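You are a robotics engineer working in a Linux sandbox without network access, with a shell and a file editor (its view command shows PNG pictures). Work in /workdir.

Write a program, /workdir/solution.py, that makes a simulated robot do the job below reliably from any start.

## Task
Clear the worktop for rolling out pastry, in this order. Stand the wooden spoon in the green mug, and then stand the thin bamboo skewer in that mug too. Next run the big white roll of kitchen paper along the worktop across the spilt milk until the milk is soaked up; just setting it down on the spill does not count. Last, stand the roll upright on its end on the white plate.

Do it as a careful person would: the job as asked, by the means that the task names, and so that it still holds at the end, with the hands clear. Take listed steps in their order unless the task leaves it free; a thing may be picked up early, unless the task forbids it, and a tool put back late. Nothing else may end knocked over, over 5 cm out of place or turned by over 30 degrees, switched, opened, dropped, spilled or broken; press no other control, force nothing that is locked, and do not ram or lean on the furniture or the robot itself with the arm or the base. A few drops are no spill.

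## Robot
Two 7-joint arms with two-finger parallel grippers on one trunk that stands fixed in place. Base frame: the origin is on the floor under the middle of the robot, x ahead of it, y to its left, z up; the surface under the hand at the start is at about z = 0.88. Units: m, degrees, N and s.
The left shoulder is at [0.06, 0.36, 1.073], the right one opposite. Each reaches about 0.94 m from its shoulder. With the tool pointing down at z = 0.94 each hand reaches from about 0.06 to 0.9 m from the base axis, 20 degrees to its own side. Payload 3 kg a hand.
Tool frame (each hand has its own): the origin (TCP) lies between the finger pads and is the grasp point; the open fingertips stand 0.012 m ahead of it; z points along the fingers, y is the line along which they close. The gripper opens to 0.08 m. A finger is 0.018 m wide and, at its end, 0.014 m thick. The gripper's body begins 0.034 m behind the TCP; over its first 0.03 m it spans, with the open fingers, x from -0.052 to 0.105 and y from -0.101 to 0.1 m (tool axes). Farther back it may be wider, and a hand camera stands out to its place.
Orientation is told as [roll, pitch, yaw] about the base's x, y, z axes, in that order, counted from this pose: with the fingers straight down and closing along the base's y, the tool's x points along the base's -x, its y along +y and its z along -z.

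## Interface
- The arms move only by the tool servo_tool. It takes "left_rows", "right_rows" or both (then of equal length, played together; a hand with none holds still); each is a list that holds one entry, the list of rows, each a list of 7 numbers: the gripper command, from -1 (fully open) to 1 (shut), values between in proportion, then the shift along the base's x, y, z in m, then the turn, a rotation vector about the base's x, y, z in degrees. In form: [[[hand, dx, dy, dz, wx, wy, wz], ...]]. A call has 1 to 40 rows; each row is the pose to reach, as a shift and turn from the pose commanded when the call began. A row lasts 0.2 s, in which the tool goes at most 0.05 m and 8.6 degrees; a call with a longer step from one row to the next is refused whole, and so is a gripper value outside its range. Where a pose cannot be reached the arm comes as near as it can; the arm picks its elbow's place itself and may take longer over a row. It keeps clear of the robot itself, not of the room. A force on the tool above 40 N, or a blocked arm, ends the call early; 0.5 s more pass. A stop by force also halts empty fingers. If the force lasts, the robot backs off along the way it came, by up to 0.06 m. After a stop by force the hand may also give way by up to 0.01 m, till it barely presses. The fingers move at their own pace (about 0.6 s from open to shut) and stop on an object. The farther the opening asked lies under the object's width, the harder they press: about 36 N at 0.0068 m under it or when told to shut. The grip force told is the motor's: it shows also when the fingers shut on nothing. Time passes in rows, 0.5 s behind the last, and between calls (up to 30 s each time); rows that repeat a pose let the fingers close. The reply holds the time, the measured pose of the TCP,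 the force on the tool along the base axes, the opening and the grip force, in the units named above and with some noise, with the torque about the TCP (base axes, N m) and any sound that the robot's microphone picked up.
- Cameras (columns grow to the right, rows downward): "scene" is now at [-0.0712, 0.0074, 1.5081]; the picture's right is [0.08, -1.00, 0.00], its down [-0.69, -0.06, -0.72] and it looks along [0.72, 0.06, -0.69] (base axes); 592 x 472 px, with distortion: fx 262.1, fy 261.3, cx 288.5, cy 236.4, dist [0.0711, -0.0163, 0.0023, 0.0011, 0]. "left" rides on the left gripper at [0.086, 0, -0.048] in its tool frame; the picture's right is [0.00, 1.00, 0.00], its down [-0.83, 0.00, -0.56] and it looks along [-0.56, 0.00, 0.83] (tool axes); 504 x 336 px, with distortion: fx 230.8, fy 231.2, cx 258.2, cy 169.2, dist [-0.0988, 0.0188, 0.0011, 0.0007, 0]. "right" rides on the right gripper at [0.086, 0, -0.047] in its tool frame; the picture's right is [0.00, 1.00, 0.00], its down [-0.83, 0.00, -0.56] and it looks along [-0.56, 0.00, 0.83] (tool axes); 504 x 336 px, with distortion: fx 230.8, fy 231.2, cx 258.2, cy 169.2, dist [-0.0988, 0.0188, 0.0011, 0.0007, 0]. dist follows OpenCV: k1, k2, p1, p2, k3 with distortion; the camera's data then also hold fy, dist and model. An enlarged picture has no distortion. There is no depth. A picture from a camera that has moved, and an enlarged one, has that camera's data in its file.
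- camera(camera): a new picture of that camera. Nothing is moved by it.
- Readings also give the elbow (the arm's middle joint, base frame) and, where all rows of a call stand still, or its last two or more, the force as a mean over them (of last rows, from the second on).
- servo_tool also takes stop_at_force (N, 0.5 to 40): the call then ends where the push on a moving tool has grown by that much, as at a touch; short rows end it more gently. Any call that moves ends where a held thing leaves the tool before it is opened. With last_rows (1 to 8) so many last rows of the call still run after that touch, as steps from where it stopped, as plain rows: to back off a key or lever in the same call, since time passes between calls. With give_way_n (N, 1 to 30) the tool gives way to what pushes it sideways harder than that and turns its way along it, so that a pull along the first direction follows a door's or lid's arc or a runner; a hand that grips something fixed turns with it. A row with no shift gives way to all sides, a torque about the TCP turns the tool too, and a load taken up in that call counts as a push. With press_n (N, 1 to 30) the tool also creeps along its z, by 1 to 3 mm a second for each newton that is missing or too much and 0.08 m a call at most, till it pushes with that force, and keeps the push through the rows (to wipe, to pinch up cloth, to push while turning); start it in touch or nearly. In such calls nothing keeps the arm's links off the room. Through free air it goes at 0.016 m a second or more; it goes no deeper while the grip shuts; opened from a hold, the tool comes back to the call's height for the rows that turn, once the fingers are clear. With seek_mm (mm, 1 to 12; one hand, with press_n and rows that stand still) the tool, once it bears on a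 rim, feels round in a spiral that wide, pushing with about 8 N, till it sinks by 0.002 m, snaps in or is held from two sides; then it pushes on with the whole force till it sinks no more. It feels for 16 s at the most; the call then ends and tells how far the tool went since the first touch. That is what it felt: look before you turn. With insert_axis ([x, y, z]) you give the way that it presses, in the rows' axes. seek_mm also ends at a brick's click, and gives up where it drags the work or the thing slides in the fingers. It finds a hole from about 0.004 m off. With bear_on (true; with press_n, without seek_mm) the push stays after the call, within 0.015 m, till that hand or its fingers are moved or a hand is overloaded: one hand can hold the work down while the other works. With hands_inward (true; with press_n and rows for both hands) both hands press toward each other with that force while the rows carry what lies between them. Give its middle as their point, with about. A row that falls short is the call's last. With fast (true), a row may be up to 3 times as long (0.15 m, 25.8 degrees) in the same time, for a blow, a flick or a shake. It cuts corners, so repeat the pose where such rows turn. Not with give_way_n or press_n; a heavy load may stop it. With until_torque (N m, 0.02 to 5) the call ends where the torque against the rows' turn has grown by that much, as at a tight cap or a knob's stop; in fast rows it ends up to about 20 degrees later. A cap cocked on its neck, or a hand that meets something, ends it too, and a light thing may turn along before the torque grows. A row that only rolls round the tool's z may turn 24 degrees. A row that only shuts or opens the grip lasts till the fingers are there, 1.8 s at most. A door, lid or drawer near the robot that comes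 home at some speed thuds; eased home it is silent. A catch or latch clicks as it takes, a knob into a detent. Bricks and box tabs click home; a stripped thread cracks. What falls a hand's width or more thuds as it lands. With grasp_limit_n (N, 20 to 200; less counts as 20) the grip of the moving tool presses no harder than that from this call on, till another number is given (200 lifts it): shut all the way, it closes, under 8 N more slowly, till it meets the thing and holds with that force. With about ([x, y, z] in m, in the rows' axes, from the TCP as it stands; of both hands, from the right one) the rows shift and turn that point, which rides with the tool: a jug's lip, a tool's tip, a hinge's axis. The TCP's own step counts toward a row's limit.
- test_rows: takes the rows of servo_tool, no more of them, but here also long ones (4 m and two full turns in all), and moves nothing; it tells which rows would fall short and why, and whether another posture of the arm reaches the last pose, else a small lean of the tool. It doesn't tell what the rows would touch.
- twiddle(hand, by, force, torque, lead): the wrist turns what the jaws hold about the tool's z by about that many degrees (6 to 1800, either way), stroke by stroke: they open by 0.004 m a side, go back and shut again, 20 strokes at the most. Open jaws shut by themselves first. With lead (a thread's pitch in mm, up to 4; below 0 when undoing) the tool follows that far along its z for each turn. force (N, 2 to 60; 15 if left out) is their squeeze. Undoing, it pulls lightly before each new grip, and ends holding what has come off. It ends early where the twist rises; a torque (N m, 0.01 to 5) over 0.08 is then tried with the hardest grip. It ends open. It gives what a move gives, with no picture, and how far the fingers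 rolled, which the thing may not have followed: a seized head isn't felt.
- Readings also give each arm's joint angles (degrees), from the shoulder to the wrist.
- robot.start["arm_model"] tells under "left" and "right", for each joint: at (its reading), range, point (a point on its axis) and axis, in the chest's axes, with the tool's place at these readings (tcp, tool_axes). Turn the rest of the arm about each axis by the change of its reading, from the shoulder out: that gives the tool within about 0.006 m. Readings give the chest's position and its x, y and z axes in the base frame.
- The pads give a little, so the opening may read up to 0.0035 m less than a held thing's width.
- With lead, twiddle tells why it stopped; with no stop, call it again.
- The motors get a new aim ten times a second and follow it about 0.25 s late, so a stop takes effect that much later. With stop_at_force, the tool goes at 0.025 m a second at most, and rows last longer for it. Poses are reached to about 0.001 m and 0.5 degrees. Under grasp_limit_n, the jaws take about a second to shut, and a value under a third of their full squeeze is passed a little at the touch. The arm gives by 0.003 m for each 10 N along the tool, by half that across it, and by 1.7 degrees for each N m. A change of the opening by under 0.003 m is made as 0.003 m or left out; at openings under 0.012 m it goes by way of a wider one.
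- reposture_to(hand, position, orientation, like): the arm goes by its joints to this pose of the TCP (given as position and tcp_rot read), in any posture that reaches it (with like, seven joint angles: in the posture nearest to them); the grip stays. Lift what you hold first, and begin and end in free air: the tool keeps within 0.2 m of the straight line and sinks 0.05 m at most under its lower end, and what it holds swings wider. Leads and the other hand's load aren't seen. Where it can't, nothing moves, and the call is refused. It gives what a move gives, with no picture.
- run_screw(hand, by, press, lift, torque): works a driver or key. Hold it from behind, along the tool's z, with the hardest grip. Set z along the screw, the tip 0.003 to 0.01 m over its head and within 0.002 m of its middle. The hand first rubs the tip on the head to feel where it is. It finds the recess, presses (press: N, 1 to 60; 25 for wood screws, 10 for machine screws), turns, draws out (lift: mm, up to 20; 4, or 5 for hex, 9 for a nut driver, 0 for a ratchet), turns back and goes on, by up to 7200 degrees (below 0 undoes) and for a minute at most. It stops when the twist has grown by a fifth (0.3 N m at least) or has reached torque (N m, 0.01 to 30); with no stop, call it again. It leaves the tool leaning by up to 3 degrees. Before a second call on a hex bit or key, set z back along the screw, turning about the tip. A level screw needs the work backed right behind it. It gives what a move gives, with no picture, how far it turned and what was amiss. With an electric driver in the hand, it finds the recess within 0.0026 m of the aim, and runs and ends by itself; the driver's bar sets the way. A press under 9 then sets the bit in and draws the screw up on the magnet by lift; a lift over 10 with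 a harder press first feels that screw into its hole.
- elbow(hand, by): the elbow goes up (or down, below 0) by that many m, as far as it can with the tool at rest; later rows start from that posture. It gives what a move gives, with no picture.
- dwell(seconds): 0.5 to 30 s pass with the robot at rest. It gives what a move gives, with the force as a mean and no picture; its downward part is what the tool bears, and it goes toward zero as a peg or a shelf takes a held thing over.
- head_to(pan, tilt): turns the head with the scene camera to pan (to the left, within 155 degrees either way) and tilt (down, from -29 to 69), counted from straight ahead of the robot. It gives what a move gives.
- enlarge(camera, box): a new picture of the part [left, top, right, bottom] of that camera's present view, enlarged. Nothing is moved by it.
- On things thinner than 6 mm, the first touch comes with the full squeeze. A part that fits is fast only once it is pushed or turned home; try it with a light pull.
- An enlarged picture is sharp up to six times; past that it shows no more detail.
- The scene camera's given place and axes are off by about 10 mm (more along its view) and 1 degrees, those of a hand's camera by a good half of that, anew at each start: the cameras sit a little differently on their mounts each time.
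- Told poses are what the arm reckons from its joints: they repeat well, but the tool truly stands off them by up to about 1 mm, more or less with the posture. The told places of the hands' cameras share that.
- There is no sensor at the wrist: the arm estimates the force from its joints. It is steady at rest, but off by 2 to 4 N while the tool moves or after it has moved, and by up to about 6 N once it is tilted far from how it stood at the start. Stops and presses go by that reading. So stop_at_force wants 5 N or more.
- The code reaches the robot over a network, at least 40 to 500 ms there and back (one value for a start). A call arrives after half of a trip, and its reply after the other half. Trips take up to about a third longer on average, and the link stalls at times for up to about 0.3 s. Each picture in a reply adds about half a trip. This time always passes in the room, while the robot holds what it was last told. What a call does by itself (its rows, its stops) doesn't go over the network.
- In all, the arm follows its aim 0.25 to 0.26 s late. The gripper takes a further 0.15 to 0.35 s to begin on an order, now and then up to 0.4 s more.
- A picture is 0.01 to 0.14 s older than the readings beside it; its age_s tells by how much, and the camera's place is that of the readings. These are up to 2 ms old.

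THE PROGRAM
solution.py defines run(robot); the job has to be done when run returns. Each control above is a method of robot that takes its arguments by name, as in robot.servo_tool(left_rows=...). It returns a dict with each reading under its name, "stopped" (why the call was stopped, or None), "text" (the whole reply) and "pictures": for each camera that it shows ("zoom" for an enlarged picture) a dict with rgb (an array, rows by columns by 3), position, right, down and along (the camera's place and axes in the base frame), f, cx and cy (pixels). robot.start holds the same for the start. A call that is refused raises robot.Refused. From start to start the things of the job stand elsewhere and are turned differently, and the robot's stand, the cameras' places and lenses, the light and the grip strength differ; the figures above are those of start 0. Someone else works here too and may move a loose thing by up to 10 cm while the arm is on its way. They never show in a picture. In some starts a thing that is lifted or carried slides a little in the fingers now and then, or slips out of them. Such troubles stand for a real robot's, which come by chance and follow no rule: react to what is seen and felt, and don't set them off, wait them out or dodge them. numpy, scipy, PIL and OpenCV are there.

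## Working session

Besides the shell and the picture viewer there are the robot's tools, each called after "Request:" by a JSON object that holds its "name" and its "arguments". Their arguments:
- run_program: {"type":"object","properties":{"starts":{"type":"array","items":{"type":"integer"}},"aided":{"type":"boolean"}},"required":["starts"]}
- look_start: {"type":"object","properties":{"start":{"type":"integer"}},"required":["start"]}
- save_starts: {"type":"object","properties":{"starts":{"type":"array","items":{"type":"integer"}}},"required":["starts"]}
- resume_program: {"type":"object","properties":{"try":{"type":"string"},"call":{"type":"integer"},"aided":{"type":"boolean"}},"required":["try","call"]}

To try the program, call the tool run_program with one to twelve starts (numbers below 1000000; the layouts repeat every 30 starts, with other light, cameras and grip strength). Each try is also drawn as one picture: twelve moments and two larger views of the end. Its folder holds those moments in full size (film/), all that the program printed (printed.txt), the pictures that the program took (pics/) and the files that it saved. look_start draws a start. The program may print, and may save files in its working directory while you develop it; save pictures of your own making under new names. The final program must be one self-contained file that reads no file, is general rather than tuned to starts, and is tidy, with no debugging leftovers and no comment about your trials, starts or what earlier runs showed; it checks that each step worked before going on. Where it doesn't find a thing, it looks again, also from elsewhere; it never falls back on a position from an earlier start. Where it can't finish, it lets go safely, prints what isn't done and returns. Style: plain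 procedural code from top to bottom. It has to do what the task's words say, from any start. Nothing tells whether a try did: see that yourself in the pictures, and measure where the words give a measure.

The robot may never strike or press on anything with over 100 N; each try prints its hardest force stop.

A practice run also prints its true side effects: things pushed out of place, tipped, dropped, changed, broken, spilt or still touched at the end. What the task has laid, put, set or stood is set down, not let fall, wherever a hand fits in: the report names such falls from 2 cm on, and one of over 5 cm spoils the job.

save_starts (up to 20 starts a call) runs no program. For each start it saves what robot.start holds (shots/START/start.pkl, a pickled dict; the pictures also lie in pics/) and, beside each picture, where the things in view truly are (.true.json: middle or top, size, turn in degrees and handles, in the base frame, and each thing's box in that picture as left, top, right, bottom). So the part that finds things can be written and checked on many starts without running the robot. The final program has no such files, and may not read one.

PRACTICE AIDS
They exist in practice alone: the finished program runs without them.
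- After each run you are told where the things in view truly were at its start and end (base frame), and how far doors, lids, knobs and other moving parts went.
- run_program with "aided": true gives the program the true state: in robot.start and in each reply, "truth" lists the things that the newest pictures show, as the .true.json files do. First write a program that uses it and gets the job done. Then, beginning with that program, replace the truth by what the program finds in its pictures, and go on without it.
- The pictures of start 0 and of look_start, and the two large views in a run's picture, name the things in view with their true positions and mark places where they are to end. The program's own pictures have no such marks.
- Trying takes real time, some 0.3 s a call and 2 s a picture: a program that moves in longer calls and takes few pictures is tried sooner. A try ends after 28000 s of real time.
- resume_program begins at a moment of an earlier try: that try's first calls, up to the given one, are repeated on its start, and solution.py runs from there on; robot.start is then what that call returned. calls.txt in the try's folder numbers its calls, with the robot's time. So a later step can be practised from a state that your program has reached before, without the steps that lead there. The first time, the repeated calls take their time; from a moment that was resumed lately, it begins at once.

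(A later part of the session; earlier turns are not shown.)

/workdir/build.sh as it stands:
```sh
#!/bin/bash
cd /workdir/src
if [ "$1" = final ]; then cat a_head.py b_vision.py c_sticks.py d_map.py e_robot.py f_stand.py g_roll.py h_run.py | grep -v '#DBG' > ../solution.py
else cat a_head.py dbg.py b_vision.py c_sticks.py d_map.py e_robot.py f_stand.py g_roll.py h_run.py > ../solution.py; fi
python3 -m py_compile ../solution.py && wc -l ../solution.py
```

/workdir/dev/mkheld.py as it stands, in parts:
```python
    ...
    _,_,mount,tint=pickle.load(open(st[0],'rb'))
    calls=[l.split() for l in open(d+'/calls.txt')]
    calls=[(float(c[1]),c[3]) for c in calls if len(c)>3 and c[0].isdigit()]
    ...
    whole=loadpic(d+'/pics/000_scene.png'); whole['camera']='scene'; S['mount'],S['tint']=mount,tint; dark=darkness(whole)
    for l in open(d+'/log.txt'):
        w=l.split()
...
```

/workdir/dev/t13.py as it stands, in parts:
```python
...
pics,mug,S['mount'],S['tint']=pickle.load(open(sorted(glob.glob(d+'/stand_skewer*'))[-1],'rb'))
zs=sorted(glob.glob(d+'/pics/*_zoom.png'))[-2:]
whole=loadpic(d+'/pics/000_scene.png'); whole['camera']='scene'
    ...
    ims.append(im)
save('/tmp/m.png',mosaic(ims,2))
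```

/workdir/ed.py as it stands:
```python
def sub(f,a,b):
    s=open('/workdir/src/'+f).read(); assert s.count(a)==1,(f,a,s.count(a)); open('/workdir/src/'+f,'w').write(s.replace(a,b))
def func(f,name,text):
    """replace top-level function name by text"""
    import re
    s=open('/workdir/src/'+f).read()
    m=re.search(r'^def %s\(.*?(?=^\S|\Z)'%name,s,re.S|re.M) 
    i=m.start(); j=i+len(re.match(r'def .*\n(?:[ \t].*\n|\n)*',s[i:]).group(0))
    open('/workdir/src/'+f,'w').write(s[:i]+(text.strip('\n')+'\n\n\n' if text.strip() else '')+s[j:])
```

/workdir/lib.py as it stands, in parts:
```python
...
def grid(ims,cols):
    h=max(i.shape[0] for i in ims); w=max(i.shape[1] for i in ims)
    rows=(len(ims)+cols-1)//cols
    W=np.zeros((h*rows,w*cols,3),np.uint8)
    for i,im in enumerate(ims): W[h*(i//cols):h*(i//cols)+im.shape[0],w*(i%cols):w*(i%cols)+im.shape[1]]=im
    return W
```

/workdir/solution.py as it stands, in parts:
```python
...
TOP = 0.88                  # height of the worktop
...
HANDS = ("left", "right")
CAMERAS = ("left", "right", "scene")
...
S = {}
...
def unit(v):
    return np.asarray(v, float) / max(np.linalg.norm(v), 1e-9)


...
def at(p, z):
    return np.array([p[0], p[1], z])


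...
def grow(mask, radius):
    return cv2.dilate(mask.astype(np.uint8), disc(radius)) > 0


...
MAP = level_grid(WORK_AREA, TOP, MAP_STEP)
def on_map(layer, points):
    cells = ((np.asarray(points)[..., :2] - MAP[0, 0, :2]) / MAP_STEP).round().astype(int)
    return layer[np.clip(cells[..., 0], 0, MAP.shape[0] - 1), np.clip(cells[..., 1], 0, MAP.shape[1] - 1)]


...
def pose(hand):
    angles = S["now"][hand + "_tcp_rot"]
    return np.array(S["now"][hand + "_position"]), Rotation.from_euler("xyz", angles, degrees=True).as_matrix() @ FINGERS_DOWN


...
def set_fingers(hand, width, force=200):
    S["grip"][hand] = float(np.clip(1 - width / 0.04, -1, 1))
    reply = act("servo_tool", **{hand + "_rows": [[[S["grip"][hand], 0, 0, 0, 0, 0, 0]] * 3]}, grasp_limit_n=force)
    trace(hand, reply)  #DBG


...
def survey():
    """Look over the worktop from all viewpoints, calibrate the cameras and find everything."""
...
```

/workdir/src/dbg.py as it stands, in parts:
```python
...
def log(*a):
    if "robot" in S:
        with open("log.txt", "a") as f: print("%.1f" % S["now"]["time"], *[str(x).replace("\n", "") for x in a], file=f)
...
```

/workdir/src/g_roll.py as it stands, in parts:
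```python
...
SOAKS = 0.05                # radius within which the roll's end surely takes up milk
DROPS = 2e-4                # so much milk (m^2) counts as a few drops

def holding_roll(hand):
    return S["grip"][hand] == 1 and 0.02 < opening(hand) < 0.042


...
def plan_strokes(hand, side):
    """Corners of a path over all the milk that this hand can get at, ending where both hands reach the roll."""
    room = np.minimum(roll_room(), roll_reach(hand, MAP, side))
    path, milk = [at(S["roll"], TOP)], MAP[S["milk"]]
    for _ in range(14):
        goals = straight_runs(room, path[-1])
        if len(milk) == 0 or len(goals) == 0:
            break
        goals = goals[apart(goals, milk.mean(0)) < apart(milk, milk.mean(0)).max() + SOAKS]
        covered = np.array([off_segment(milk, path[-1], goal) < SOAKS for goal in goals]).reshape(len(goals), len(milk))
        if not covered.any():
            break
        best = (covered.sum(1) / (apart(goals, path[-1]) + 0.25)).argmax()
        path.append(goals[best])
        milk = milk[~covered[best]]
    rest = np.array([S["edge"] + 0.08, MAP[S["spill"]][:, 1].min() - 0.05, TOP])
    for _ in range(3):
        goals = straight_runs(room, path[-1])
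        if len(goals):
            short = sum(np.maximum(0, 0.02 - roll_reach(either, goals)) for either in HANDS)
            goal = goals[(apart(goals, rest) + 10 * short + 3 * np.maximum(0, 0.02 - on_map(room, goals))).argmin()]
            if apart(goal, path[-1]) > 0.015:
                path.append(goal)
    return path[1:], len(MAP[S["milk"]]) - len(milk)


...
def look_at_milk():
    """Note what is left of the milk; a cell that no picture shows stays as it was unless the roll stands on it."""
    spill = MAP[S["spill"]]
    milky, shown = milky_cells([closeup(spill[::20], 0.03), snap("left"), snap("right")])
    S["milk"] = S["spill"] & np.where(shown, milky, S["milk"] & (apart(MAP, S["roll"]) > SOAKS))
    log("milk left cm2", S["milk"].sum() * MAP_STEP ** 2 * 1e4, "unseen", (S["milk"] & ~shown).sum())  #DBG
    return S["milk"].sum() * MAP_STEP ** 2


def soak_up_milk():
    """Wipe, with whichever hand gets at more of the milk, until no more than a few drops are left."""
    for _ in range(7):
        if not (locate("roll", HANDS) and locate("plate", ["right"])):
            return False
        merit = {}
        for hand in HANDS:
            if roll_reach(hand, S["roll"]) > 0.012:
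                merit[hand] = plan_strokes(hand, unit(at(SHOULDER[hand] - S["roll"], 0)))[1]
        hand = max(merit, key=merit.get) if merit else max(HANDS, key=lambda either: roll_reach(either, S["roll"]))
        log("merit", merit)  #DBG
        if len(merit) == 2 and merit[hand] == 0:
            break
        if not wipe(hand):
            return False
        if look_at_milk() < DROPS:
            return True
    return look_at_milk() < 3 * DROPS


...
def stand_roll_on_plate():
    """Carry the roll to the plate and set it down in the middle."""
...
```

Request:
{"name": "run_program", "arguments": {"starts": [90,91,92,93,94,95,96,97,98,99,100,101]}}

```text
start 90: the program ran to its end; ended at 354 s after 175 calls; force stops 0; side effects: none; picture: runs/016_start90/film.png
truly, at the start (base frame, m): wooden spoon middle [0.739, 0.461, 0.888], turned 98.0 degrees; mug middle [0.835, 0.082, 0.927], turned 179.0 degrees; bamboo skewer middle [0.604, 0.513, 0.882], turned -86.0 degrees; kitchen roll middle [0.632, -0.077, 0.995], turned -128.0 degrees; side plate middle [0.69, -0.3, 0.89], turned -90.0 degrees
truly, at the end (base frame, m): wooden spoon middle [0.878, 0.037, 1.012], turned 119.0 degrees; mug middle [0.835, 0.082, 0.927], turned 179.0 degrees; bamboo skewer middle [0.856, 0.048, 0.976], turned -48.0 degrees; kitchen roll middle [0.691, -0.299, 1.001], turned -127.0 degrees; side plate middle [0.69, -0.3, 0.89], turned -90.0 degrees; oven glove middle [0.656, -0.569, 0.894], turned -86.0 degrees; whisk middle [0.835, 0.56, 0.907], turned -87.0 degrees
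truly, parts that move: baking cupboard drawer slides from 0 (shut) to 475 (open) mm: 0 at the start, 0 to 0 on the way, 0 at the end; oven door turns from 0 (shut) to 88 (open) degrees: -0 at the start, -0 to -0 on the way, -0 at the end
The job is done.

start 91: the program ran to its end; ended at 334 s after 174 calls; force stops 0; side effects: none; picture: runs/016_start91/film.png
truly, at the start (base frame, m): wooden spoon middle [0.601, 0.543, 0.888], turned -145.0 degrees; mug middle [0.801, 0.113, 0.927], turned -98.0 degrees; bamboo skewer middle [0.572, 0.326, 0.882], turned 80.0 degrees; kitchen roll middle [0.578, -0.075, 0.995], turned -151.0 degrees; side plate middle [0.64, -0.3, 0.89], turned -90.0 degrees; teaspoon middle [0.8, 0.31, 0.887], turned -82.0 degrees
truly, at the end (base frame, m): wooden spoon middle [0.834, 0.089, 1.012], turned 124.0 degrees; mug middle [0.801, 0.113, 0.927], turned -98.0 degrees; bamboo skewer middle [0.808, 0.098, 0.975], turned 136.0 degrees; kitchen roll middle [0.64, -0.301, 1.001], turned -152.0 degrees; side plate middle [0.64, -0.3, 0.89], turned -90.0 degrees; whisk middle [0.785, 0.56, 0.907], turned -87.0 degrees; teaspoon middle [0.8, 0.31, 0.887], turned -82.0 degrees; oven door middle [0.997, -0.462, 1.023], turned to -0.0 degrees (shut 0.0, open 88.0); oven glove middle [0.606, -0.569, 0.894], turned -86.0 degrees
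truly, parts that move: oven door turns from 0 (shut) to 88 (open) degrees: -0 at the start, -0 to -0 on the way, -0 at the end; top tool cabinet drawer slides from 0 (shut) to 475 (open) mm: 0 at the start, 0 to 0 on the way, 0 at the end; second tool cabinet drawer slides from 0 (shut) to 475 (open) mm: 0 at the start, 0 to 0 on the way, 0 at the end; baking cupboard drawer slides from 0 (shut) to 475 (open) mm: 0 at the start, 0 to 0 on the way, 0 at the end
The job is done.

start 92: the program ran to its end; ended at 299 s after 159 calls; force stops 0; side effects: none; picture: runs/016_start92/film.png
truly, at the start (base frame, m): wooden spoon middle [0.688, 0.407, 0.888], turned -98.0 degrees; mug middle [0.768, 0.172, 0.927], turned 39.0 degrees; bamboo skewer middle [0.545, 0.349, 0.882], turned -64.0 degrees; kitchen roll middle [0.575, -0.029, 0.995], turned 18.0 degrees; side plate middle [0.644, -0.22, 0.89], turned -86.0 degrees
truly, at the end (base frame, m): wooden spoon middle [0.782, 0.118, 1.012], turned 123.0 degrees; mug middle [0.768, 0.172, 0.927], turned 39.0 degrees; bamboo skewer middle [0.759, 0.127, 0.976], turned 141.0 degrees; kitchen roll middle [0.645, -0.22, 1.001], turned 20.0 degrees; side plate middle [0.644, -0.22, 0.89], turned -86.0 degrees; oven glove middle [0.606, -0.519, 0.894], turned -86.0 degrees; teaspoon middle [0.8, 0.36, 0.887], turned -82.0 degrees; oven door middle [0.997, -0.412, 1.023], turned to -0.0 degrees (shut 0.0, open 88.0); whisk middle [0.785, 0.61, 0.907], turned -87.0 degrees
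truly, parts that move: oven door turns from 0 (shut) to 88 (open) degrees: -0 at the start, -0 to -0 on the way, -0 at the end; baking cupboard drawer slides from 0 (shut) to 475 (open) mm: 0 at the start, 0 to 0 on the way, 0 at the end
The job is done.

start 93: the program ran to its end; ended at 338 s after 195 calls; force stops 0; side effects: none; picture: runs/016_start93/film.png
truly, at the start (base frame, m): wooden spoon middle [0.695, 0.352, 0.888], turned -97.0 degrees; mug middle [0.821, 0.078, 0.927], turned -129.0 degrees; bamboo skewer middle [0.599, 0.325, 0.882], turned 79.0 degrees; kitchen roll middle [0.604, -0.1, 0.995], turned -102.0 degrees; side plate middle [0.69, -0.3, 0.89], turned -90.0 degrees; teaspoon middle [0.85, 0.31, 0.887], turned -82.0 degrees
truly, at the end (base frame, m): wooden spoon middle [0.858, 0.047, 1.012], turned 120.0 degrees; mug middle [0.821, 0.078, 0.927], turned -129.0 degrees; bamboo skewer middle [0.86, 0.075, 0.974], turned -68.0 degrees; kitchen roll middle [0.69, -0.301, 1.001], turned -102.0 degrees; side plate middle [0.69, -0.3, 0.89], turned -90.0 degrees; oven glove middle [0.656, -0.569, 0.894], turned -86.0 degrees; whisk middle [0.835, 0.56, 0.907], turned -87.0 degrees
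truly, parts that move: baking cupboard drawer slides from 0 (shut) to 475 (open) mm: 0 at the start, 0 to 0 on the way, 0 at the end; oven door turns from 0 (shut) to 88 (open) degrees: -0 at the start, -0 to -0 on the way, -0 at the end
The job is done.

start 94: the program ran to its end; ended at 300 s after 159 calls; force stops 0; side effects: none; picture: runs/016_start94/film.png
truly, at the start (base frame, m): wooden spoon middle [0.591, 0.406, 0.888], turned 97.0 degrees; mug middle [0.844, -0.043, 0.927], turned 50.0 degrees; bamboo skewer middle [0.687, 0.249, 0.882], turned -74.0 degrees; kitchen roll middle [0.617, -0.135, 0.995], turned -27.0 degrees; side plate middle [0.69, -0.35, 0.89], turned -90.0 degrees; teaspoon middle [0.85, 0.26, 0.887], turned -82.0 degrees
truly, at the end (base frame, m): wooden spoon middle [0.847, -0.107, 1.012], turned 110.0 degrees; mug middle [0.843, -0.043, 0.927], turned 50.0 degrees; bamboo skewer middle [0.827, -0.091, 0.978], turned 129.0 degrees; kitchen roll middle [0.688, -0.351, 1.001], turned -27.0 degrees; side plate middle [0.69, -0.35, 0.89], turned -90.0 degrees; whisk middle [0.835, 0.51, 0.907], turned -87.0 degrees
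truly, parts that move: baking cupboard drawer slides from 0 (shut) to 475 (open) mm: 0 at the start, 0 to 0 on the way, 0 at the end; oven door turns from 0 (shut) to 88 (open) degrees: -0 at the start, -0 to -0 on the way, -0 at the end
The job is done.

start 95: the program ran to its end; ended at 255 s after 159 calls; force stops 0; side effects: none; picture: runs/016_start95/film.png
truly, at the start (base frame, m): wooden spoon middle [0.693, 0.371, 0.888], turned 93.0 degrees; mug middle [0.883, 0.032, 0.927], turned 5.0 degrees; bamboo skewer middle [0.599, 0.507, 0.882], turned -82.0 degrees; kitchen roll middle [0.663, -0.071, 0.995], turned -150.0 degrees; side plate middle [0.662, -0.292, 0.89], turned -8.0 degrees
truly, at the end (base frame, m): wooden spoon middle [0.888, -0.015, 1.012], turned 118.0 degrees; mug middle [0.883, 0.032, 0.927], turned 5.0 degrees; bamboo skewer middle [0.872, -0.003, 0.984], turned -29.0 degrees; kitchen roll middle [0.664, -0.293, 1.001], turned -152.0 degrees; side plate middle [0.662, -0.292, 0.89], turned -8.0 degrees; oven glove middle [0.656, -0.569, 0.894], turned -86.0 degrees; whisk middle [0.835, 0.56, 0.907], turned -87.0 degrees
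truly, parts that move: baking cupboard drawer slides from 0 (shut) to 475 (open) mm: 0 at the start, 0 to 0 on the way, 0 at the end; oven door turns from 0 (shut) to 88 (open) degrees: -0 at the start, -0 to -0 on the way, -0 at the end
The job is done.

start 96: the program ran to its end; ended at 319 s after 158 calls; force stops 0; side effects: none; picture: runs/016_start96/film.png
truly, at the start (base frame, m): wooden spoon middle [0.629, 0.568, 0.888], turned 96.0 degrees; mug middle [0.817, 0.107, 0.927], turned 75.0 degrees; bamboo skewer middle [0.56, 0.278, 0.882], turned 94.0 degrees; kitchen roll middle [0.644, -0.062, 0.995], turned 47.0 degrees; side plate middle [0.69, -0.3, 0.89], turned -90.0 degrees
truly, at the end (base frame, m): wooden spoon middle [0.84, 0.046, 1.012], turned 121.0 degrees; mug middle [0.817, 0.107, 0.927], turned 75.0 degrees; bamboo skewer middle [0.818, 0.056, 0.978], turned 147.0 degrees; kitchen roll middle [0.69, -0.301, 1.001], turned 44.0 degrees; side plate middle [0.69, -0.3, 0.89], turned -90.0 degrees; oven glove middle [0.656, -0.569, 0.894], turned -86.0 degrees; whisk middle [0.835, 0.56, 0.907], turned -87.0 degrees
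truly, parts that move: baking cupboard drawer slides from 0 (shut) to 475 (open) mm: 0 at the start, 0 to 0 on the way, 0 at the end; top tool cabinet drawer slides from 0 (shut) to 475 (open) mm: 0 at the start, 0 to 0 on the way, 0 at the end; oven door turns from 0 (shut) to 88 (open) degrees: -0 at the start, -0 to -0 on the way, -0 at the end
The job is done.

start 97: the program ran to its end; ended at 311 s after 174 calls; force stops 0; side effects: none; picture: runs/016_start97/film.png
truly, at the start (base frame, m): wooden spoon middle [0.693, 0.414, 0.888], turned -88.0 degrees; mug middle [0.978, 0.366, 0.927], turned -41.0 degrees; bamboo skewer middle [0.587, 0.25, 0.882], turned -97.0 degrees; kitchen roll middle [0.679, -0.105, 0.995], turned -169.0 degrees; side plate middle [0.69, -0.3, 0.89], turned -90.0 degrees
truly, at the end (base frame, m): wooden spoon middle [1.004, 0.344, 1.012], turned 142.0 degrees; mug middle [0.978, 0.366, 0.927], turned -41.0 degrees; bamboo skewer middle [0.975, 0.345, 0.977], turned 154.0 degrees; kitchen roll middle [0.691, -0.3, 1.001], turned -169.0 degrees; side plate middle [0.69, -0.3, 0.89], turned -90.0 degrees; oven glove middle [0.656, -0.569, 0.894], turned -86.0 degrees; whisk middle [0.835, 0.56, 0.907], turned -87.0 degrees
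truly, parts that move: baking cupboard drawer slides from 0 (shut) to 475 (open) mm: 0 at the start, 0 to 0 on the way, 0 at the end; top tool cabinet drawer slides from 0 (shut) to 475 (open) mm: 0 at the start, 0 to 0 on the way, 0 at the end; oven door turns from 0 (shut) to 88 (open) degrees: -0 at the start, -0 to -0 on the way, -0 at the end
The job is done.

start 98: the program ran to its end; ended at 286 s after 185 calls; force stops 0; side effects: none; picture: runs/016_start98/film.png
truly, at the start (base frame, m): wooden spoon middle [0.701, 0.517, 0.888], turned 87.0 degrees; mug middle [0.821, 0.104, 0.927], turned 176.0 degrees; bamboo skewer middle [0.624, 0.261, 0.882], turned 34.0 degrees; kitchen roll middle [0.713, -0.09, 0.995], turned 28.0 degrees; side plate middle [0.69, -0.3, 0.89], turned -90.0 degrees
truly, at the end (base frame, m): wooden spoon middle [0.868, 0.059, 1.012], turned 121.0 degrees; mug middle [0.821, 0.104, 0.927], turned 176.0 degrees; bamboo skewer middle [0.846, 0.069, 0.978], turned 150.0 degrees; kitchen roll middle [0.69, -0.3, 1.001], turned 30.0 degrees; side plate middle [0.69, -0.3, 0.89], turned -90.0 degrees; oven glove middle [0.656, -0.569, 0.894], turned -86.0 degrees; whisk middle [0.835, 0.56, 0.907], turned -87.0 degrees
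truly, parts that move: baking cupboard drawer slides from 0 (shut) to 475 (open) mm: 0 at the start, 0 to 0 on the way, 0 at the end; top tool cabinet drawer slides from 0 (shut) to 475 (open) mm: 0 at the start, 0 to 0 on the way, 0 at the end; oven door turns from 0 (shut) to 88 (open) degrees: -0 at the start, -0 to -0 on the way, -0 at the end
The job is done.

start 99: the program ran to its end; ended at 291 s after 187 calls; force stops 0; side effects: none; picture: runs/016_start99/film.png
truly, at the start (base frame, m): wooden spoon middle [0.726, 0.387, 0.888], turned -86.0 degrees; mug middle [0.84, 0.152, 0.927], turned -90.0 degrees; bamboo skewer middle [0.673, 0.503, 0.882], turned 89.0 degrees; kitchen roll middle [0.737, -0.081, 0.995], turned -99.0 degrees; side plate middle [0.69, -0.3, 0.89], turned -90.0 degrees
truly, at the end (base frame, m): wooden spoon middle [0.872, 0.13, 1.012], turned 129.0 degrees; mug middle [0.84, 0.152, 0.927], turned -90.0 degrees; bamboo skewer middle [0.853, 0.137, 0.982], turned 158.0 degrees; kitchen roll middle [0.689, -0.299, 1.001], turned -99.0 degrees; side plate middle [0.69, -0.3, 0.89], turned -90.0 degrees; oven glove middle [0.656, -0.569, 0.894], turned -86.0 degrees; whisk middle [0.835, 0.56, 0.907], turned -87.0 degrees
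truly, parts that move: baking cupboard drawer slides from 0 (shut) to 475 (open) mm: 0 at the start, 0 to 0 on the way, 0 at the end; top tool cabinet drawer slides from 0 (shut) to 475 (open) mm: 0 at the start, 0 to 0 on the way, 0 at the end; oven door turns from 0 (shut) to 88 (open) degrees: -0 at the start, -0 to -0 on the way, -0 at the end
The job is done.

start 100: the program ran to its end; ended at 423 s after 218 calls; force stops 0; side effects: none; picture: runs/016_start100/film.png
truly, at the start (base frame, m): wooden spoon middle [0.672, 0.357, 0.888], turned -64.0 degrees; mug middle [0.84, 0.102, 0.927], turned -90.0 degrees; bamboo skewer middle [0.665, 0.154, 0.882], turned 24.0 degrees; kitchen roll middle [0.71, -0.125, 0.995], turned 20.0 degrees; side plate middle [0.69, -0.35, 0.89], turned -90.0 degrees
truly, at the end (base frame, m): wooden spoon middle [0.866, 0.075, 1.012], turned 123.0 degrees; mug middle [0.84, 0.102, 0.927], turned -90.0 degrees; bamboo skewer middle [0.867, 0.098, 0.978], turned 95.0 degrees; kitchen roll middle [0.689, -0.35, 1.001], turned 22.0 degrees; side plate middle [0.69, -0.35, 0.89], turned -90.0 degrees; whisk middle [0.835, 0.51, 0.907], turned -87.0 degrees
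truly, parts that move: baking cupboard drawer slides from 0 (shut) to 475 (open) mm: 0 at the start, 0 to 0 on the way, 0 at the end; top tool cabinet drawer slides from 0 (shut) to 475 (open) mm: 0 at the start, 0 to 0 on the way, 0 at the end; oven door turns from 0 (shut) to 88 (open) degrees: -0 at the start, -0 to -0 on the way, -0 at the end
The job is done.

start 101: the program ran to its end; ended at 290 s after 159 calls; force stops 0; side effects: none; picture: runs/016_start101/film.png
truly, at the start (base frame, m): wooden spoon middle [0.661, 0.372, 0.888], turned -101.0 degrees; mug middle [0.789, 0.015, 0.927], turned -121.0 degrees; bamboo skewer middle [0.661, 0.195, 0.882], turned -2.0 degrees; kitchen roll middle [0.692, -0.133, 0.995], turned 92.0 degrees; side plate middle [0.594, -0.323, 0.89], turned -174.0 degrees; loaf tin middle [0.905, -0.195, 0.915], turned 2.0 degrees
truly, at the end (base frame, m): wooden spoon middle [0.821, -0.016, 1.012], turned 117.0 degrees; mug middle [0.789, 0.015, 0.927], turned -121.0 degrees; bamboo skewer middle [0.805, -0.004, 0.984], turned 150.0 degrees; kitchen roll middle [0.594, -0.323, 1.001], turned 95.0 degrees; side plate middle [0.594, -0.323, 0.89], turned -174.0 degrees; whisk middle [0.785, 0.51, 0.907], turned -87.0 degrees; oven door middle [0.997, -0.511, 1.023], turned to -0.0 degrees (shut 0.0, open 88.0); teaspoon middle [0.8, 0.26, 0.887], turned -82.0 degrees
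truly, parts that move: oven door turns from 0 (shut) to 88 (open) degrees: -0 at the start, -0 to -0 on the way, -0 at the end; baking cupboard drawer slides from 0 (shut) to 475 (open) mm: 0 at the start, 0 to 0 on the way, 0 at the end; top tool cabinet drawer slides from 0 (shut) to 475 (open) mm: 0 at the start, 0 to 0 on the way, 0 at the end
The job is done.
```

```bash
cd /workdir && ./sm 016 30; python3 - <<'EOF'
import glob,cv2,numpy as np
from lib import grid
ims=[]
for d in sorted(glob.glob('runs/016_start*')):
    import json
    # last wide zoom of the right half or the milk close-up
    L=open(d+'/log.txt').read().split('\n')
    t=[float(l.split()[0]) for l in L if 'milk left' in l][-1]
    calls=[l.split() for l in open(d+'/calls.txt')]; calls=[(float(c[1]),c[3]) for c in calls if len(c)>3 and c[0].isdigit()]
    zooms=sorted(glob.glob(d+'/pics/*_zoom.png')); idx=[i for i,c in enumerate(calls) if c[1]=='enlarge']
    i=next(i for i,c in enumerate(calls) if c[0]>=t-0.051 and c[1]=='enlarge')
    while calls[i+1][1] in('enlarge','camera'): i+=1
    while calls[i][1]!='enlarge': i-=1
    im=cv2.imread(zooms[idx.index(i)]); s=min(400/im.shape[1],300/im.shape[0]); im=cv2.resize(im,None,fx=s,fy=s,interpolation=cv2.INTER_AREA); cv2.putText(im,d[-3:],(3,14),0,.5,(0,255,255),1); ims.append(im)
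cv2.imwrite('/tmp/m.png',grid(ims,4))
EOF
```

```text
== 100: 85.2 DROP|85.2 attempt spoon False False|113.8 DROP|113.8 attempt spoon False False|225.1 DROP|225.1 attempt skewer True False|296.8 sk [-0.0155 -0. 0.2585]|371.4 milk 0 unseen 0|414.2 sk [0. 0. 0.]|414.2 stands skewer None|
== 101: 181.3 sk [-0.0039 0.4763 0.4836]|247.2 milk 0 unseen 0|285.3 sk [-0.0688 0.4472 0.5587]|
== 90: 89.9 DROP|89.9 attempt spoon False False|229.6 sk [-0. 0.1799 0.3063]|305.1 milk 0 unseen 0|346.7 sk [-0.0048 -0. 0.1183]|
== 91: 156.4 DROP|156.4 attempt skewer False False|220.7 sk [-0. 0.0522 0.2072]|288.9 milk 0 unseen 0|328.4 sk [-0.037 0.1757 0.181 ]|
== 92: 183.0 sk [-0.0005 0.1159 0.254 ]|252.6 milk 0 unseen 0|291.7 sk [-0.0204 0. 0.0695]|291.7 stands skewer None|
== 93: 139.5 DROP|139.5 attempt skewer False False|176.8 DROP|176.8 attempt skewer True False|236.2 sk [-0.0222 -0. 0.2889]|300.1 milk 0 unseen 0|334.9 sk [-0.0013 -0. 0.0129]|334.9 stands skewer None|
== 94: 180.9 sk [-0.0042 0.1259 0.3278]|253.6 milk 0 unseen 0|293.0 sk [-0.0153 -0. 0.0581]|293.0 stands skewer None|
== 95: 157.0 sk [-0.2987 0. 0.5149]|218.8 milk 0 unseen 0|253.3 sk [-0.0399 0.0326 0.4623]|
== 96: 191.0 sk [-0.2208 0.2163 0.2256]|269.4 milk 0 unseen 0|311.4 sk [-0.0024 -0.0006 0.1586]|
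== 97: 136.5 low look None (np.float64(0.165),0)|197.1 sk [-0.0113 0.1142 0.5827]|228.0 locate mug None None|268.4 milk 0 unseen 0|306.3 sk [-0. 0.1588 0.5152]|
== 98: 157.7 sk [-0.1012 0.2308 0.3277]|214.4 milk 4 unseen 0|250.8 milk 0 unseen 0|284.2 sk [-0.1078 -0.0003 0.3105]|
== 99: 157.1 sk [-0.0162 0. 0.4706]|220.1 milk 4 unseen 0|255.7 milk 0 unseen 0|289.4 sk [-0.0729 0. 0.46 ]|
```

View /tmp/m.png

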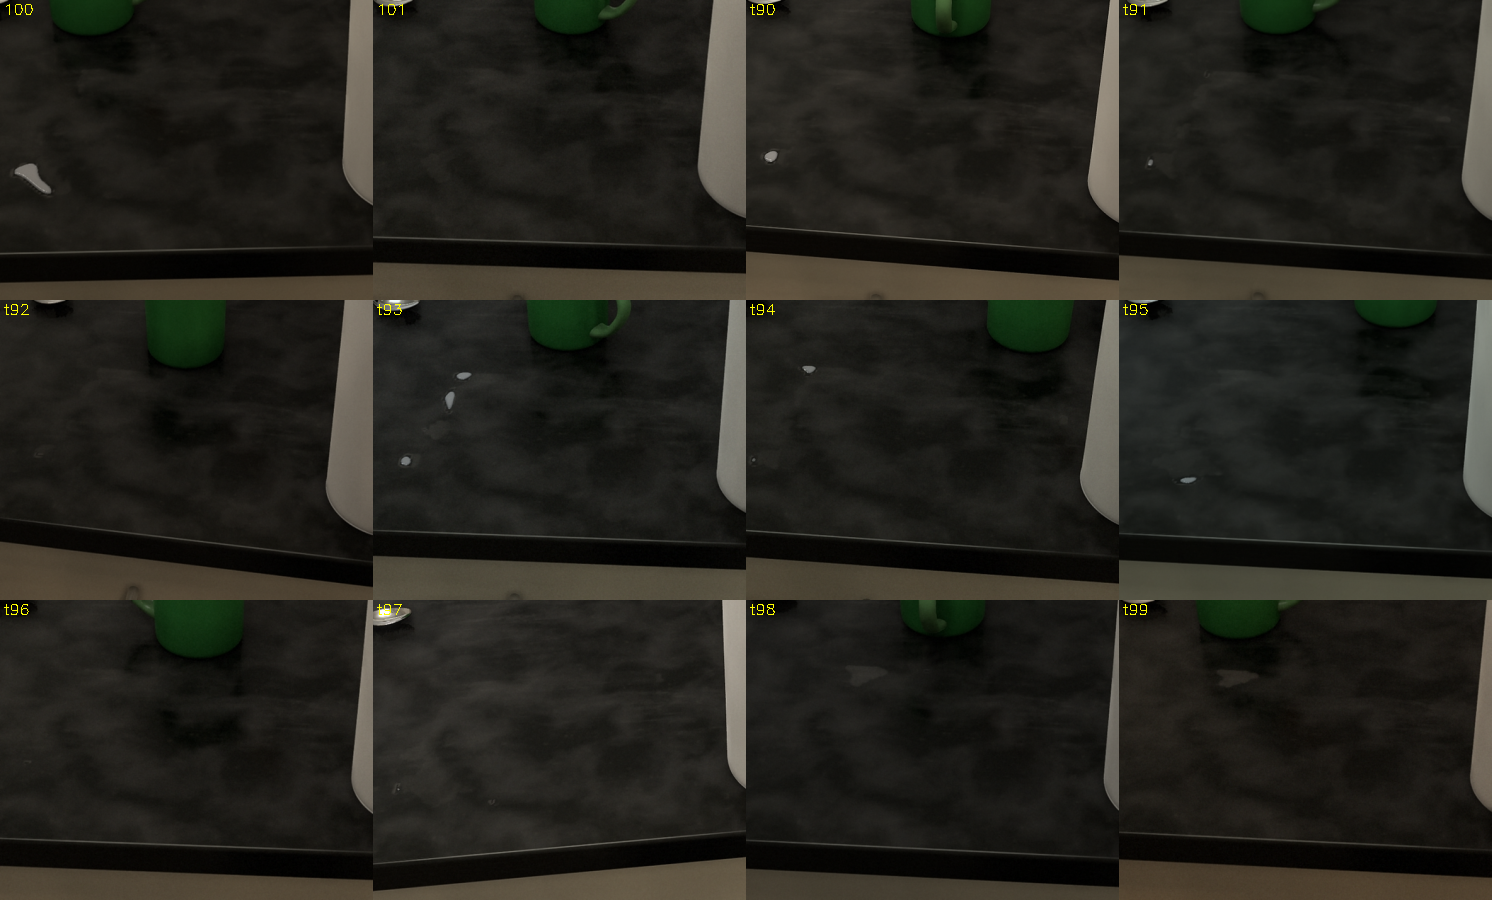

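```bash
cd /workdir && cat > /tmp/e.py <<'EOF'
from ed import *
sub('g_roll.py','DROPS = 2e-4 ','DROPS = 1e-4 ')
sub('g_roll.py','return look_at_milk() < 3 * DROPS','return look_at_milk() < 6 * DROPS')
sub('g_roll.py','path, milk = [at(S["roll"], TOP)], MAP[S["milk"]]','path, milk = [at(S["roll"], TOP)], MAP[grow(S["milk"], 2)]')
sub('g_roll.py','''    return path[1:], len(MAP[S["milk"]]) - len(milk)
''','''    return path[1:], S["milk"].sum() - on_map(S["milk"], milk).sum()
''')
sub('g_roll.py','"""Corners of a path over all the milk that this hand can get at, ending where both hands reach the roll."""','"""Corners of a path over the milk that ends where both hands reach the roll, and how many milky cells it covers."""')
EOF
python3 /tmp/e.py && ./build.sh && cat > dev/rolldrop.py <<'EOF'


_move = move
def move(hand, *way, **kw):
    if S.get("drop") and holding_roll(hand) and kw.get("step") == 0.015:
        p, r = pose(hand); goal = way[-1][0]; d = S.pop("drop")
        _move(hand, (goal + d * unit(p - goal), r), **kw)
        log("FORCED DROP at", d)
        set_fingers(hand, 0.052)
        S["grip"][hand] = 0.99
        return False
    return _move(hand, *way, **kw)

def run(robot):
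    S.clear()
    S.update(robot=robot, now=robot.start, standing={}, grip={hand: -1.0 for hand in HANDS},
             mount={camera: np.zeros(6) for camera in CAMERAS},
             tint={camera: np.ones(3, np.float32) for camera in CAMERAS},
             picture={camera: dict(robot.start["pictures"][camera], camera=camera) for camera in CAMERAS})
    survey()
    key = int(round(S["roll"][0] * 100))
    S["drop"] = {63: 0.135, 58: 0.115, 60: 0.10, 62: 0.085, 66: 0.07, 64: 0.055}.get(key, 0.1)
    print(S["drop"], stand_roll_on_plate())
EOF
cat dev/rolldrop.py >> solution.py
```

```text
1231 ../solution.py
```

Request:
{"name": "run_program", "arguments": {"starts": [0,1,3,4,5,6], "aided": true}}

```text
start 0: the program ran to its end; ended at 262 s after 127 calls; force stops 0; side effects: kitchen roll tipped; picture: runs/017_start0/film.png
truly, at the start (base frame, m): wooden spoon middle [0.739, 0.461, 0.888], turned 98.0 degrees; mug middle [0.835, 0.082, 0.927], turned 179.0 degrees; bamboo skewer middle [0.604, 0.513, 0.882], turned -86.0 degrees; kitchen roll middle [0.632, -0.077, 0.995], turned -128.0 degrees; side plate middle [0.69, -0.3, 0.89], turned -90.0 degrees
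truly, at the end (base frame, m): wooden spoon middle [0.739, 0.461, 0.888], turned 98.0 degrees; mug middle [0.835, 0.082, 0.927], turned 179.0 degrees; bamboo skewer middle [0.604, 0.513, 0.882], turned -86.0 degrees; kitchen roll middle [0.602, -0.001, 0.934], turned -164.0 degrees; side plate middle [0.69, -0.3, 0.89], turned -90.0 degrees; oven glove middle [0.657, -0.569, 0.894], turned -86.0 degrees; whisk middle [0.835, 0.56, 0.907], turned -87.0 degrees
truly, parts that move: oven door turns from 0 (shut) to 88 (open) degrees: -0 at the start, -0 to -0 on the way, -0 at the end
0.135 False

start 1: the program ran to its end; ended at 247 s after 127 calls; force stops 0; side effects: kitchen roll tipped; picture: runs/017_start1/film.png
truly, at the start (base frame, m): wooden spoon middle [0.601, 0.543, 0.888], turned -145.0 degrees; mug middle [0.801, 0.113, 0.927], turned -98.0 degrees; bamboo skewer middle [0.572, 0.326, 0.882], turned 80.0 degrees; kitchen roll middle [0.578, -0.075, 0.995], turned -151.0 degrees; side plate middle [0.64, -0.3, 0.89], turned -90.0 degrees; teaspoon middle [0.8, 0.31, 0.887], turned -82.0 degrees; whisk middle [0.785, 0.56, 0.907], turned -87.0 degrees
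truly, at the end (base frame, m): wooden spoon middle [0.601, 0.543, 0.888], turned -145.0 degrees; mug middle [0.801, 0.113, 0.927], turned -98.0 degrees; bamboo skewer middle [0.572, 0.326, 0.882], turned 80.0 degrees; kitchen roll middle [0.574, -0.024, 0.934], turned -167.0 degrees; side plate middle [0.64, -0.3, 0.89], turned -90.0 degrees; whisk middle [0.785, 0.56, 0.907], turned -87.0 degrees; teaspoon middle [0.8, 0.31, 0.887], turned -82.0 degrees; oven door middle [0.997, -0.462, 1.023], turned to -0.0 degrees (shut 0.0, open 88.0); oven glove middle [0.606, -0.569, 0.894], turned -86.0 degrees
truly, parts that move: oven door turns from 0 (shut) to 88 (open) degrees: -0 at the start, -0 to -0 on the way, -0 at the end
0.115 False

start 3: the program ran to its end; ended at 258 s after 120 calls; force stops 0; side effects: kitchen roll tipped; kitchen roll on the floor; picture: runs/017_start3/film.png
truly, at the start (base frame, m): wooden spoon middle [0.695, 0.352, 0.888], turned -97.0 degrees; mug middle [0.821, 0.078, 0.927], turned -129.0 degrees; bamboo skewer middle [0.599, 0.325, 0.882], turned 79.0 degrees; kitchen roll middle [0.604, -0.1, 0.995], turned -102.0 degrees; side plate middle [0.69, -0.3, 0.89], turned -90.0 degrees; teaspoon middle [0.85, 0.31, 0.887], turned -82.0 degrees; loaf tin middle [0.955, -0.145, 0.915], turned 2.0 degrees; whisk middle [0.835, 0.56, 0.907], turned -87.0 degrees
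truly, at the end (base frame, m): wooden spoon middle [0.695, 0.352, 0.888], turned -97.0 degrees; mug middle [0.821, 0.078, 0.927], turned -129.0 degrees; bamboo skewer middle [0.599, 0.325, 0.882], turned 79.0 degrees; kitchen roll middle [0.354, -0.445, 0.054], turned -74.0 degrees; side plate middle [0.69, -0.3, 0.89], turned -90.0 degrees; oven glove middle [0.656, -0.569, 0.894], turned -86.0 degrees; whisk middle [0.835, 0.56, 0.907], turned -87.0 degrees
0.1 False

start 4: the program ran to its end; ended at 156 s after 83 calls; force stops 0; side effects: none; picture: runs/017_start4/film.png
truly, at the start (base frame, m): wooden spoon middle [0.591, 0.406, 0.888], turned 97.0 degrees; mug middle [0.844, -0.043, 0.927], turned 50.0 degrees; bamboo skewer middle [0.687, 0.249, 0.882], turned -74.0 degrees; kitchen roll middle [0.617, -0.135, 0.995], turned -27.0 degrees; side plate middle [0.69, -0.35, 0.89], turned -90.0 degrees
truly, at the end (base frame, m): wooden spoon middle [0.591, 0.406, 0.888], turned 97.0 degrees; mug middle [0.844, -0.043, 0.927], turned 50.0 degrees; bamboo skewer middle [0.687, 0.249, 0.882], turned -74.0 degrees; kitchen roll middle [0.662, -0.268, 1.015], turned -26.0 degrees; side plate middle [0.69, -0.35, 0.89], turned -90.0 degrees; whisk middle [0.835, 0.51, 0.907], turned -87.0 degrees; pastry brush middle [0.93, -0.295, 0.886], turned -2.0 degrees; loaf tin middle [0.955, -0.195, 0.915], turned 2.0 degrees; oven glove middle [0.656, -0.619, 0.894], turned -86.0 degrees
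0.085 False

start 5: the program ran to its end; ended at 181 s after 92 calls; force stops 0; side effects: none; picture: runs/017_start5/film.png
truly, at the start (base frame, m): wooden spoon middle [0.693, 0.371, 0.888], turned 93.0 degrees; mug middle [0.883, 0.032, 0.927], turned 5.0 degrees; bamboo skewer middle [0.599, 0.507, 0.882], turned -82.0 degrees; kitchen roll middle [0.663, -0.071, 0.995], turned -150.0 degrees; side plate middle [0.662, -0.292, 0.89], turned -8.0 degrees
truly, at the end (base frame, m): wooden spoon middle [0.693, 0.371, 0.888], turned 93.0 degrees; mug middle [0.883, 0.032, 0.927], turned 5.0 degrees; bamboo skewer middle [0.599, 0.507, 0.882], turned -82.0 degrees; kitchen roll middle [0.66, -0.274, 1.004], turned -151.0 degrees; side plate middle [0.667, -0.289, 0.89], turned -1.0 degrees; oven glove middle [0.656, -0.569, 0.894], turned -86.0 degrees; whisk middle [0.835, 0.56, 0.907], turned -87.0 degrees
0.07 True

start 6: the program ran to its end; ended at 117 s after 67 calls; force stops 0; side effects: none; picture: runs/017_start6/film.png
truly, at the start (base frame, m): wooden spoon middle [0.629, 0.568, 0.888], turned 96.0 degrees; mug middle [0.817, 0.107, 0.927], turned 75.0 degrees; bamboo skewer middle [0.56, 0.278, 0.882], turned 94.0 degrees; kitchen roll middle [0.644, -0.062, 0.995], turned 47.0 degrees; side plate middle [0.69, -0.3, 0.89], turned -90.0 degrees
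truly, at the end (base frame, m): wooden spoon middle [0.629, 0.568, 0.888], turned 96.0 degrees; mug middle [0.817, 0.107, 0.927], turned 75.0 degrees; bamboo skewer middle [0.56, 0.278, 0.882], turned 94.0 degrees; kitchen roll middle [0.682, -0.279, 1.005], turned 38.0 degrees; side plate middle [0.69, -0.3, 0.89], turned -90.0 degrees; oven glove middle [0.657, -0.569, 0.894], turned -86.0 degrees; whisk middle [0.835, 0.56, 0.907], turned -87.0 degrees
truly, parts that move: oven door turns from 0 (shut) to 88 (open) degrees: -0 at the start, -0 to -0 on the way, -0 at the end
0.055 True
```

```bash
cd /workdir && for s in 0 4 5 6; do echo "== $s"; ./lg 017 $s 55 175 all | cut -c1-150 | awk '/FORCED/{f=1} f' | grep -E "locate|FORCE|op 0.0[23]|left the" | head -14; done; ls runs/017_start0/film
```

```text
== 0
74.8 FORCED DROP at 0.135
87.2 locate plate [ 0.6898 -0.3 0.9 ] 0.2
165.1 locate roll None None
172.6 locate roll [ 0.7494 -0.2081 1.116 ] 102.0
== 4
80.7 FORCED DROP at 0.085
93.9 locate plate [ 0.6893 -0.3507 0.9 ] 1.5
93.9 locate roll [ 0.6663 -0.2548 1.116 ] 14.2
104.5 locate roll [ 0.6692 -0.286 1.116 ] 31.3
109.0 locate roll [ 0.6682 -0.2815 1.116 ] 4.6
113.3 r [0.6315,-0.2864,1.1258] [0.2,-0.1,-83.1] F [0.1,0.4,5.7] op 0.0522 0.1 q [11,3,-4,107,0,70,90] stopped in row 5 (right hand): FORCE 
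119.9 locate roll [ 0.6663 -0.2777 1.116 ] 4.3
126.7 r [0.629,-0.2821,1.094] [-0.2,0.0,-82.6] F [0.5,0.3,2.1] op 0.0522 0.0 q [11,4,-3,110,0,66,90] stopped in row 13 (right hand): FORCE 
133.2 locate roll [ 0.6684 -0.2808 1.116 ] 3.7
138.1 r [0.6312,-0.286,1.1248] [0.7,-0.2,-82.2] F [0.5,0.5,1.7] op 0.0522 0.0 q [11,3,-3,108,0,69,90] stopped in row 6 (right hand): FORCE 
144.6 locate roll [ 0.6666 -0.2761 1.116 ] 5.0
150.6 r [0.6306,-0.2808,1.1089] [0.7,-0.3,-82.7] F [1.2,0.0,1.6] op 0.0525 0.1 q [11,3,-3,109,0,67,91] stopped in row 10 (right hand): FORCE 
== 5
75.4 FORCED DROP at 0.07
87.9 locate plate [ 0.6602 -0.2901 0.9 ] 0.2
87.9 locate roll [ 0.6617 -0.2616 1.116 ] 40.7
146.4 locate roll [ 0.662 -0.2612 1.116 ] 0.5
161.3 r [0.6248,-0.267,1.0916] [0.2,0.1,-81.0] F [1.0,0.5,4.8] op 0.0289 41.9 q [12,3,-2,111,0,65,90] 
163.0 r [0.6251,-0.267,1.1201] [-0.4,-0.2,-80.9] F [-0.6,1.5,-0.7] op 0.0289 42.1 q [12,3,-2,108,0,70,90] 
164.3 r [0.6228,-0.2967,1.1222] [0.4,0.3,-80.8] F [-1.6,-0.1,-0.5] op 0.0285 41.8 q [10,1,-4,110,0,69,87] 
164.3 locate plate [ 0.6643 -0.2875 0.9 ] 4.9
168.0 r [0.6231,-0.2961,1.0892] [0.6,0.4,-80.8] F [0.5,0.7,-0.1] op 0.0285 41.9 q [10,2,-4,113,1,64,87] stopped in row 14 (right hand): FORCE 
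== 6
72.0 FORCED DROP at 0.055
84.3 locate plate [ 0.6909 -0.3005 0.9 ] 0.6
84.3 locate roll [ 0.6875 -0.2748 1.116 ] 28.7
92.6 locate roll [ 0.6891 -0.2877 1.116 ] 13.1
99.3 r [0.652,-0.2915,1.0919] [0.4,0.0,-82.4] F [1.5,0.4,5.5] op 0.0288 36.6 q [15,7,-8,106,1,66,88] 
100.9 r [0.6513,-0.2938,1.12] [0.2,0.0,-82.3] F [-0.6,1.2,-1.4] op 0.0288 36.2 q [14,6,-8,103,1,70,88] 
101.9 r [0.6542,-0.3054,1.1214] [0.2,0.0,-82.3] F [0.1,-1.0,-1.2] op 0.0288 36.3 q [14,7,-9,103,1,70,87] 
101.9 locate plate [ 0.6911 -0.3011 0.9 ] 0.6
105.0 r [0.6544,-0.3058,1.092] [0.2,0.0,-82.3] F [0.5,-0.1,2.4] op 0.0288 35.7 q [14,8,-9,106,1,66,87] stopped in row 12 (right hand): FORCE 
116.4 locate plate [ 0.691 -0.3008 0.9 ] 0.2
116.4 locate roll [ 0.688 -0.2842 1.116 ] 17.0
00_0s.png
01_18s.png
02_33s.png
03_63s.png
04_80s.png
05_101s.png
06_114s.png
07_137s.png
08_166s.png
09_200s.png
10_226s.png
11_262s.png
```

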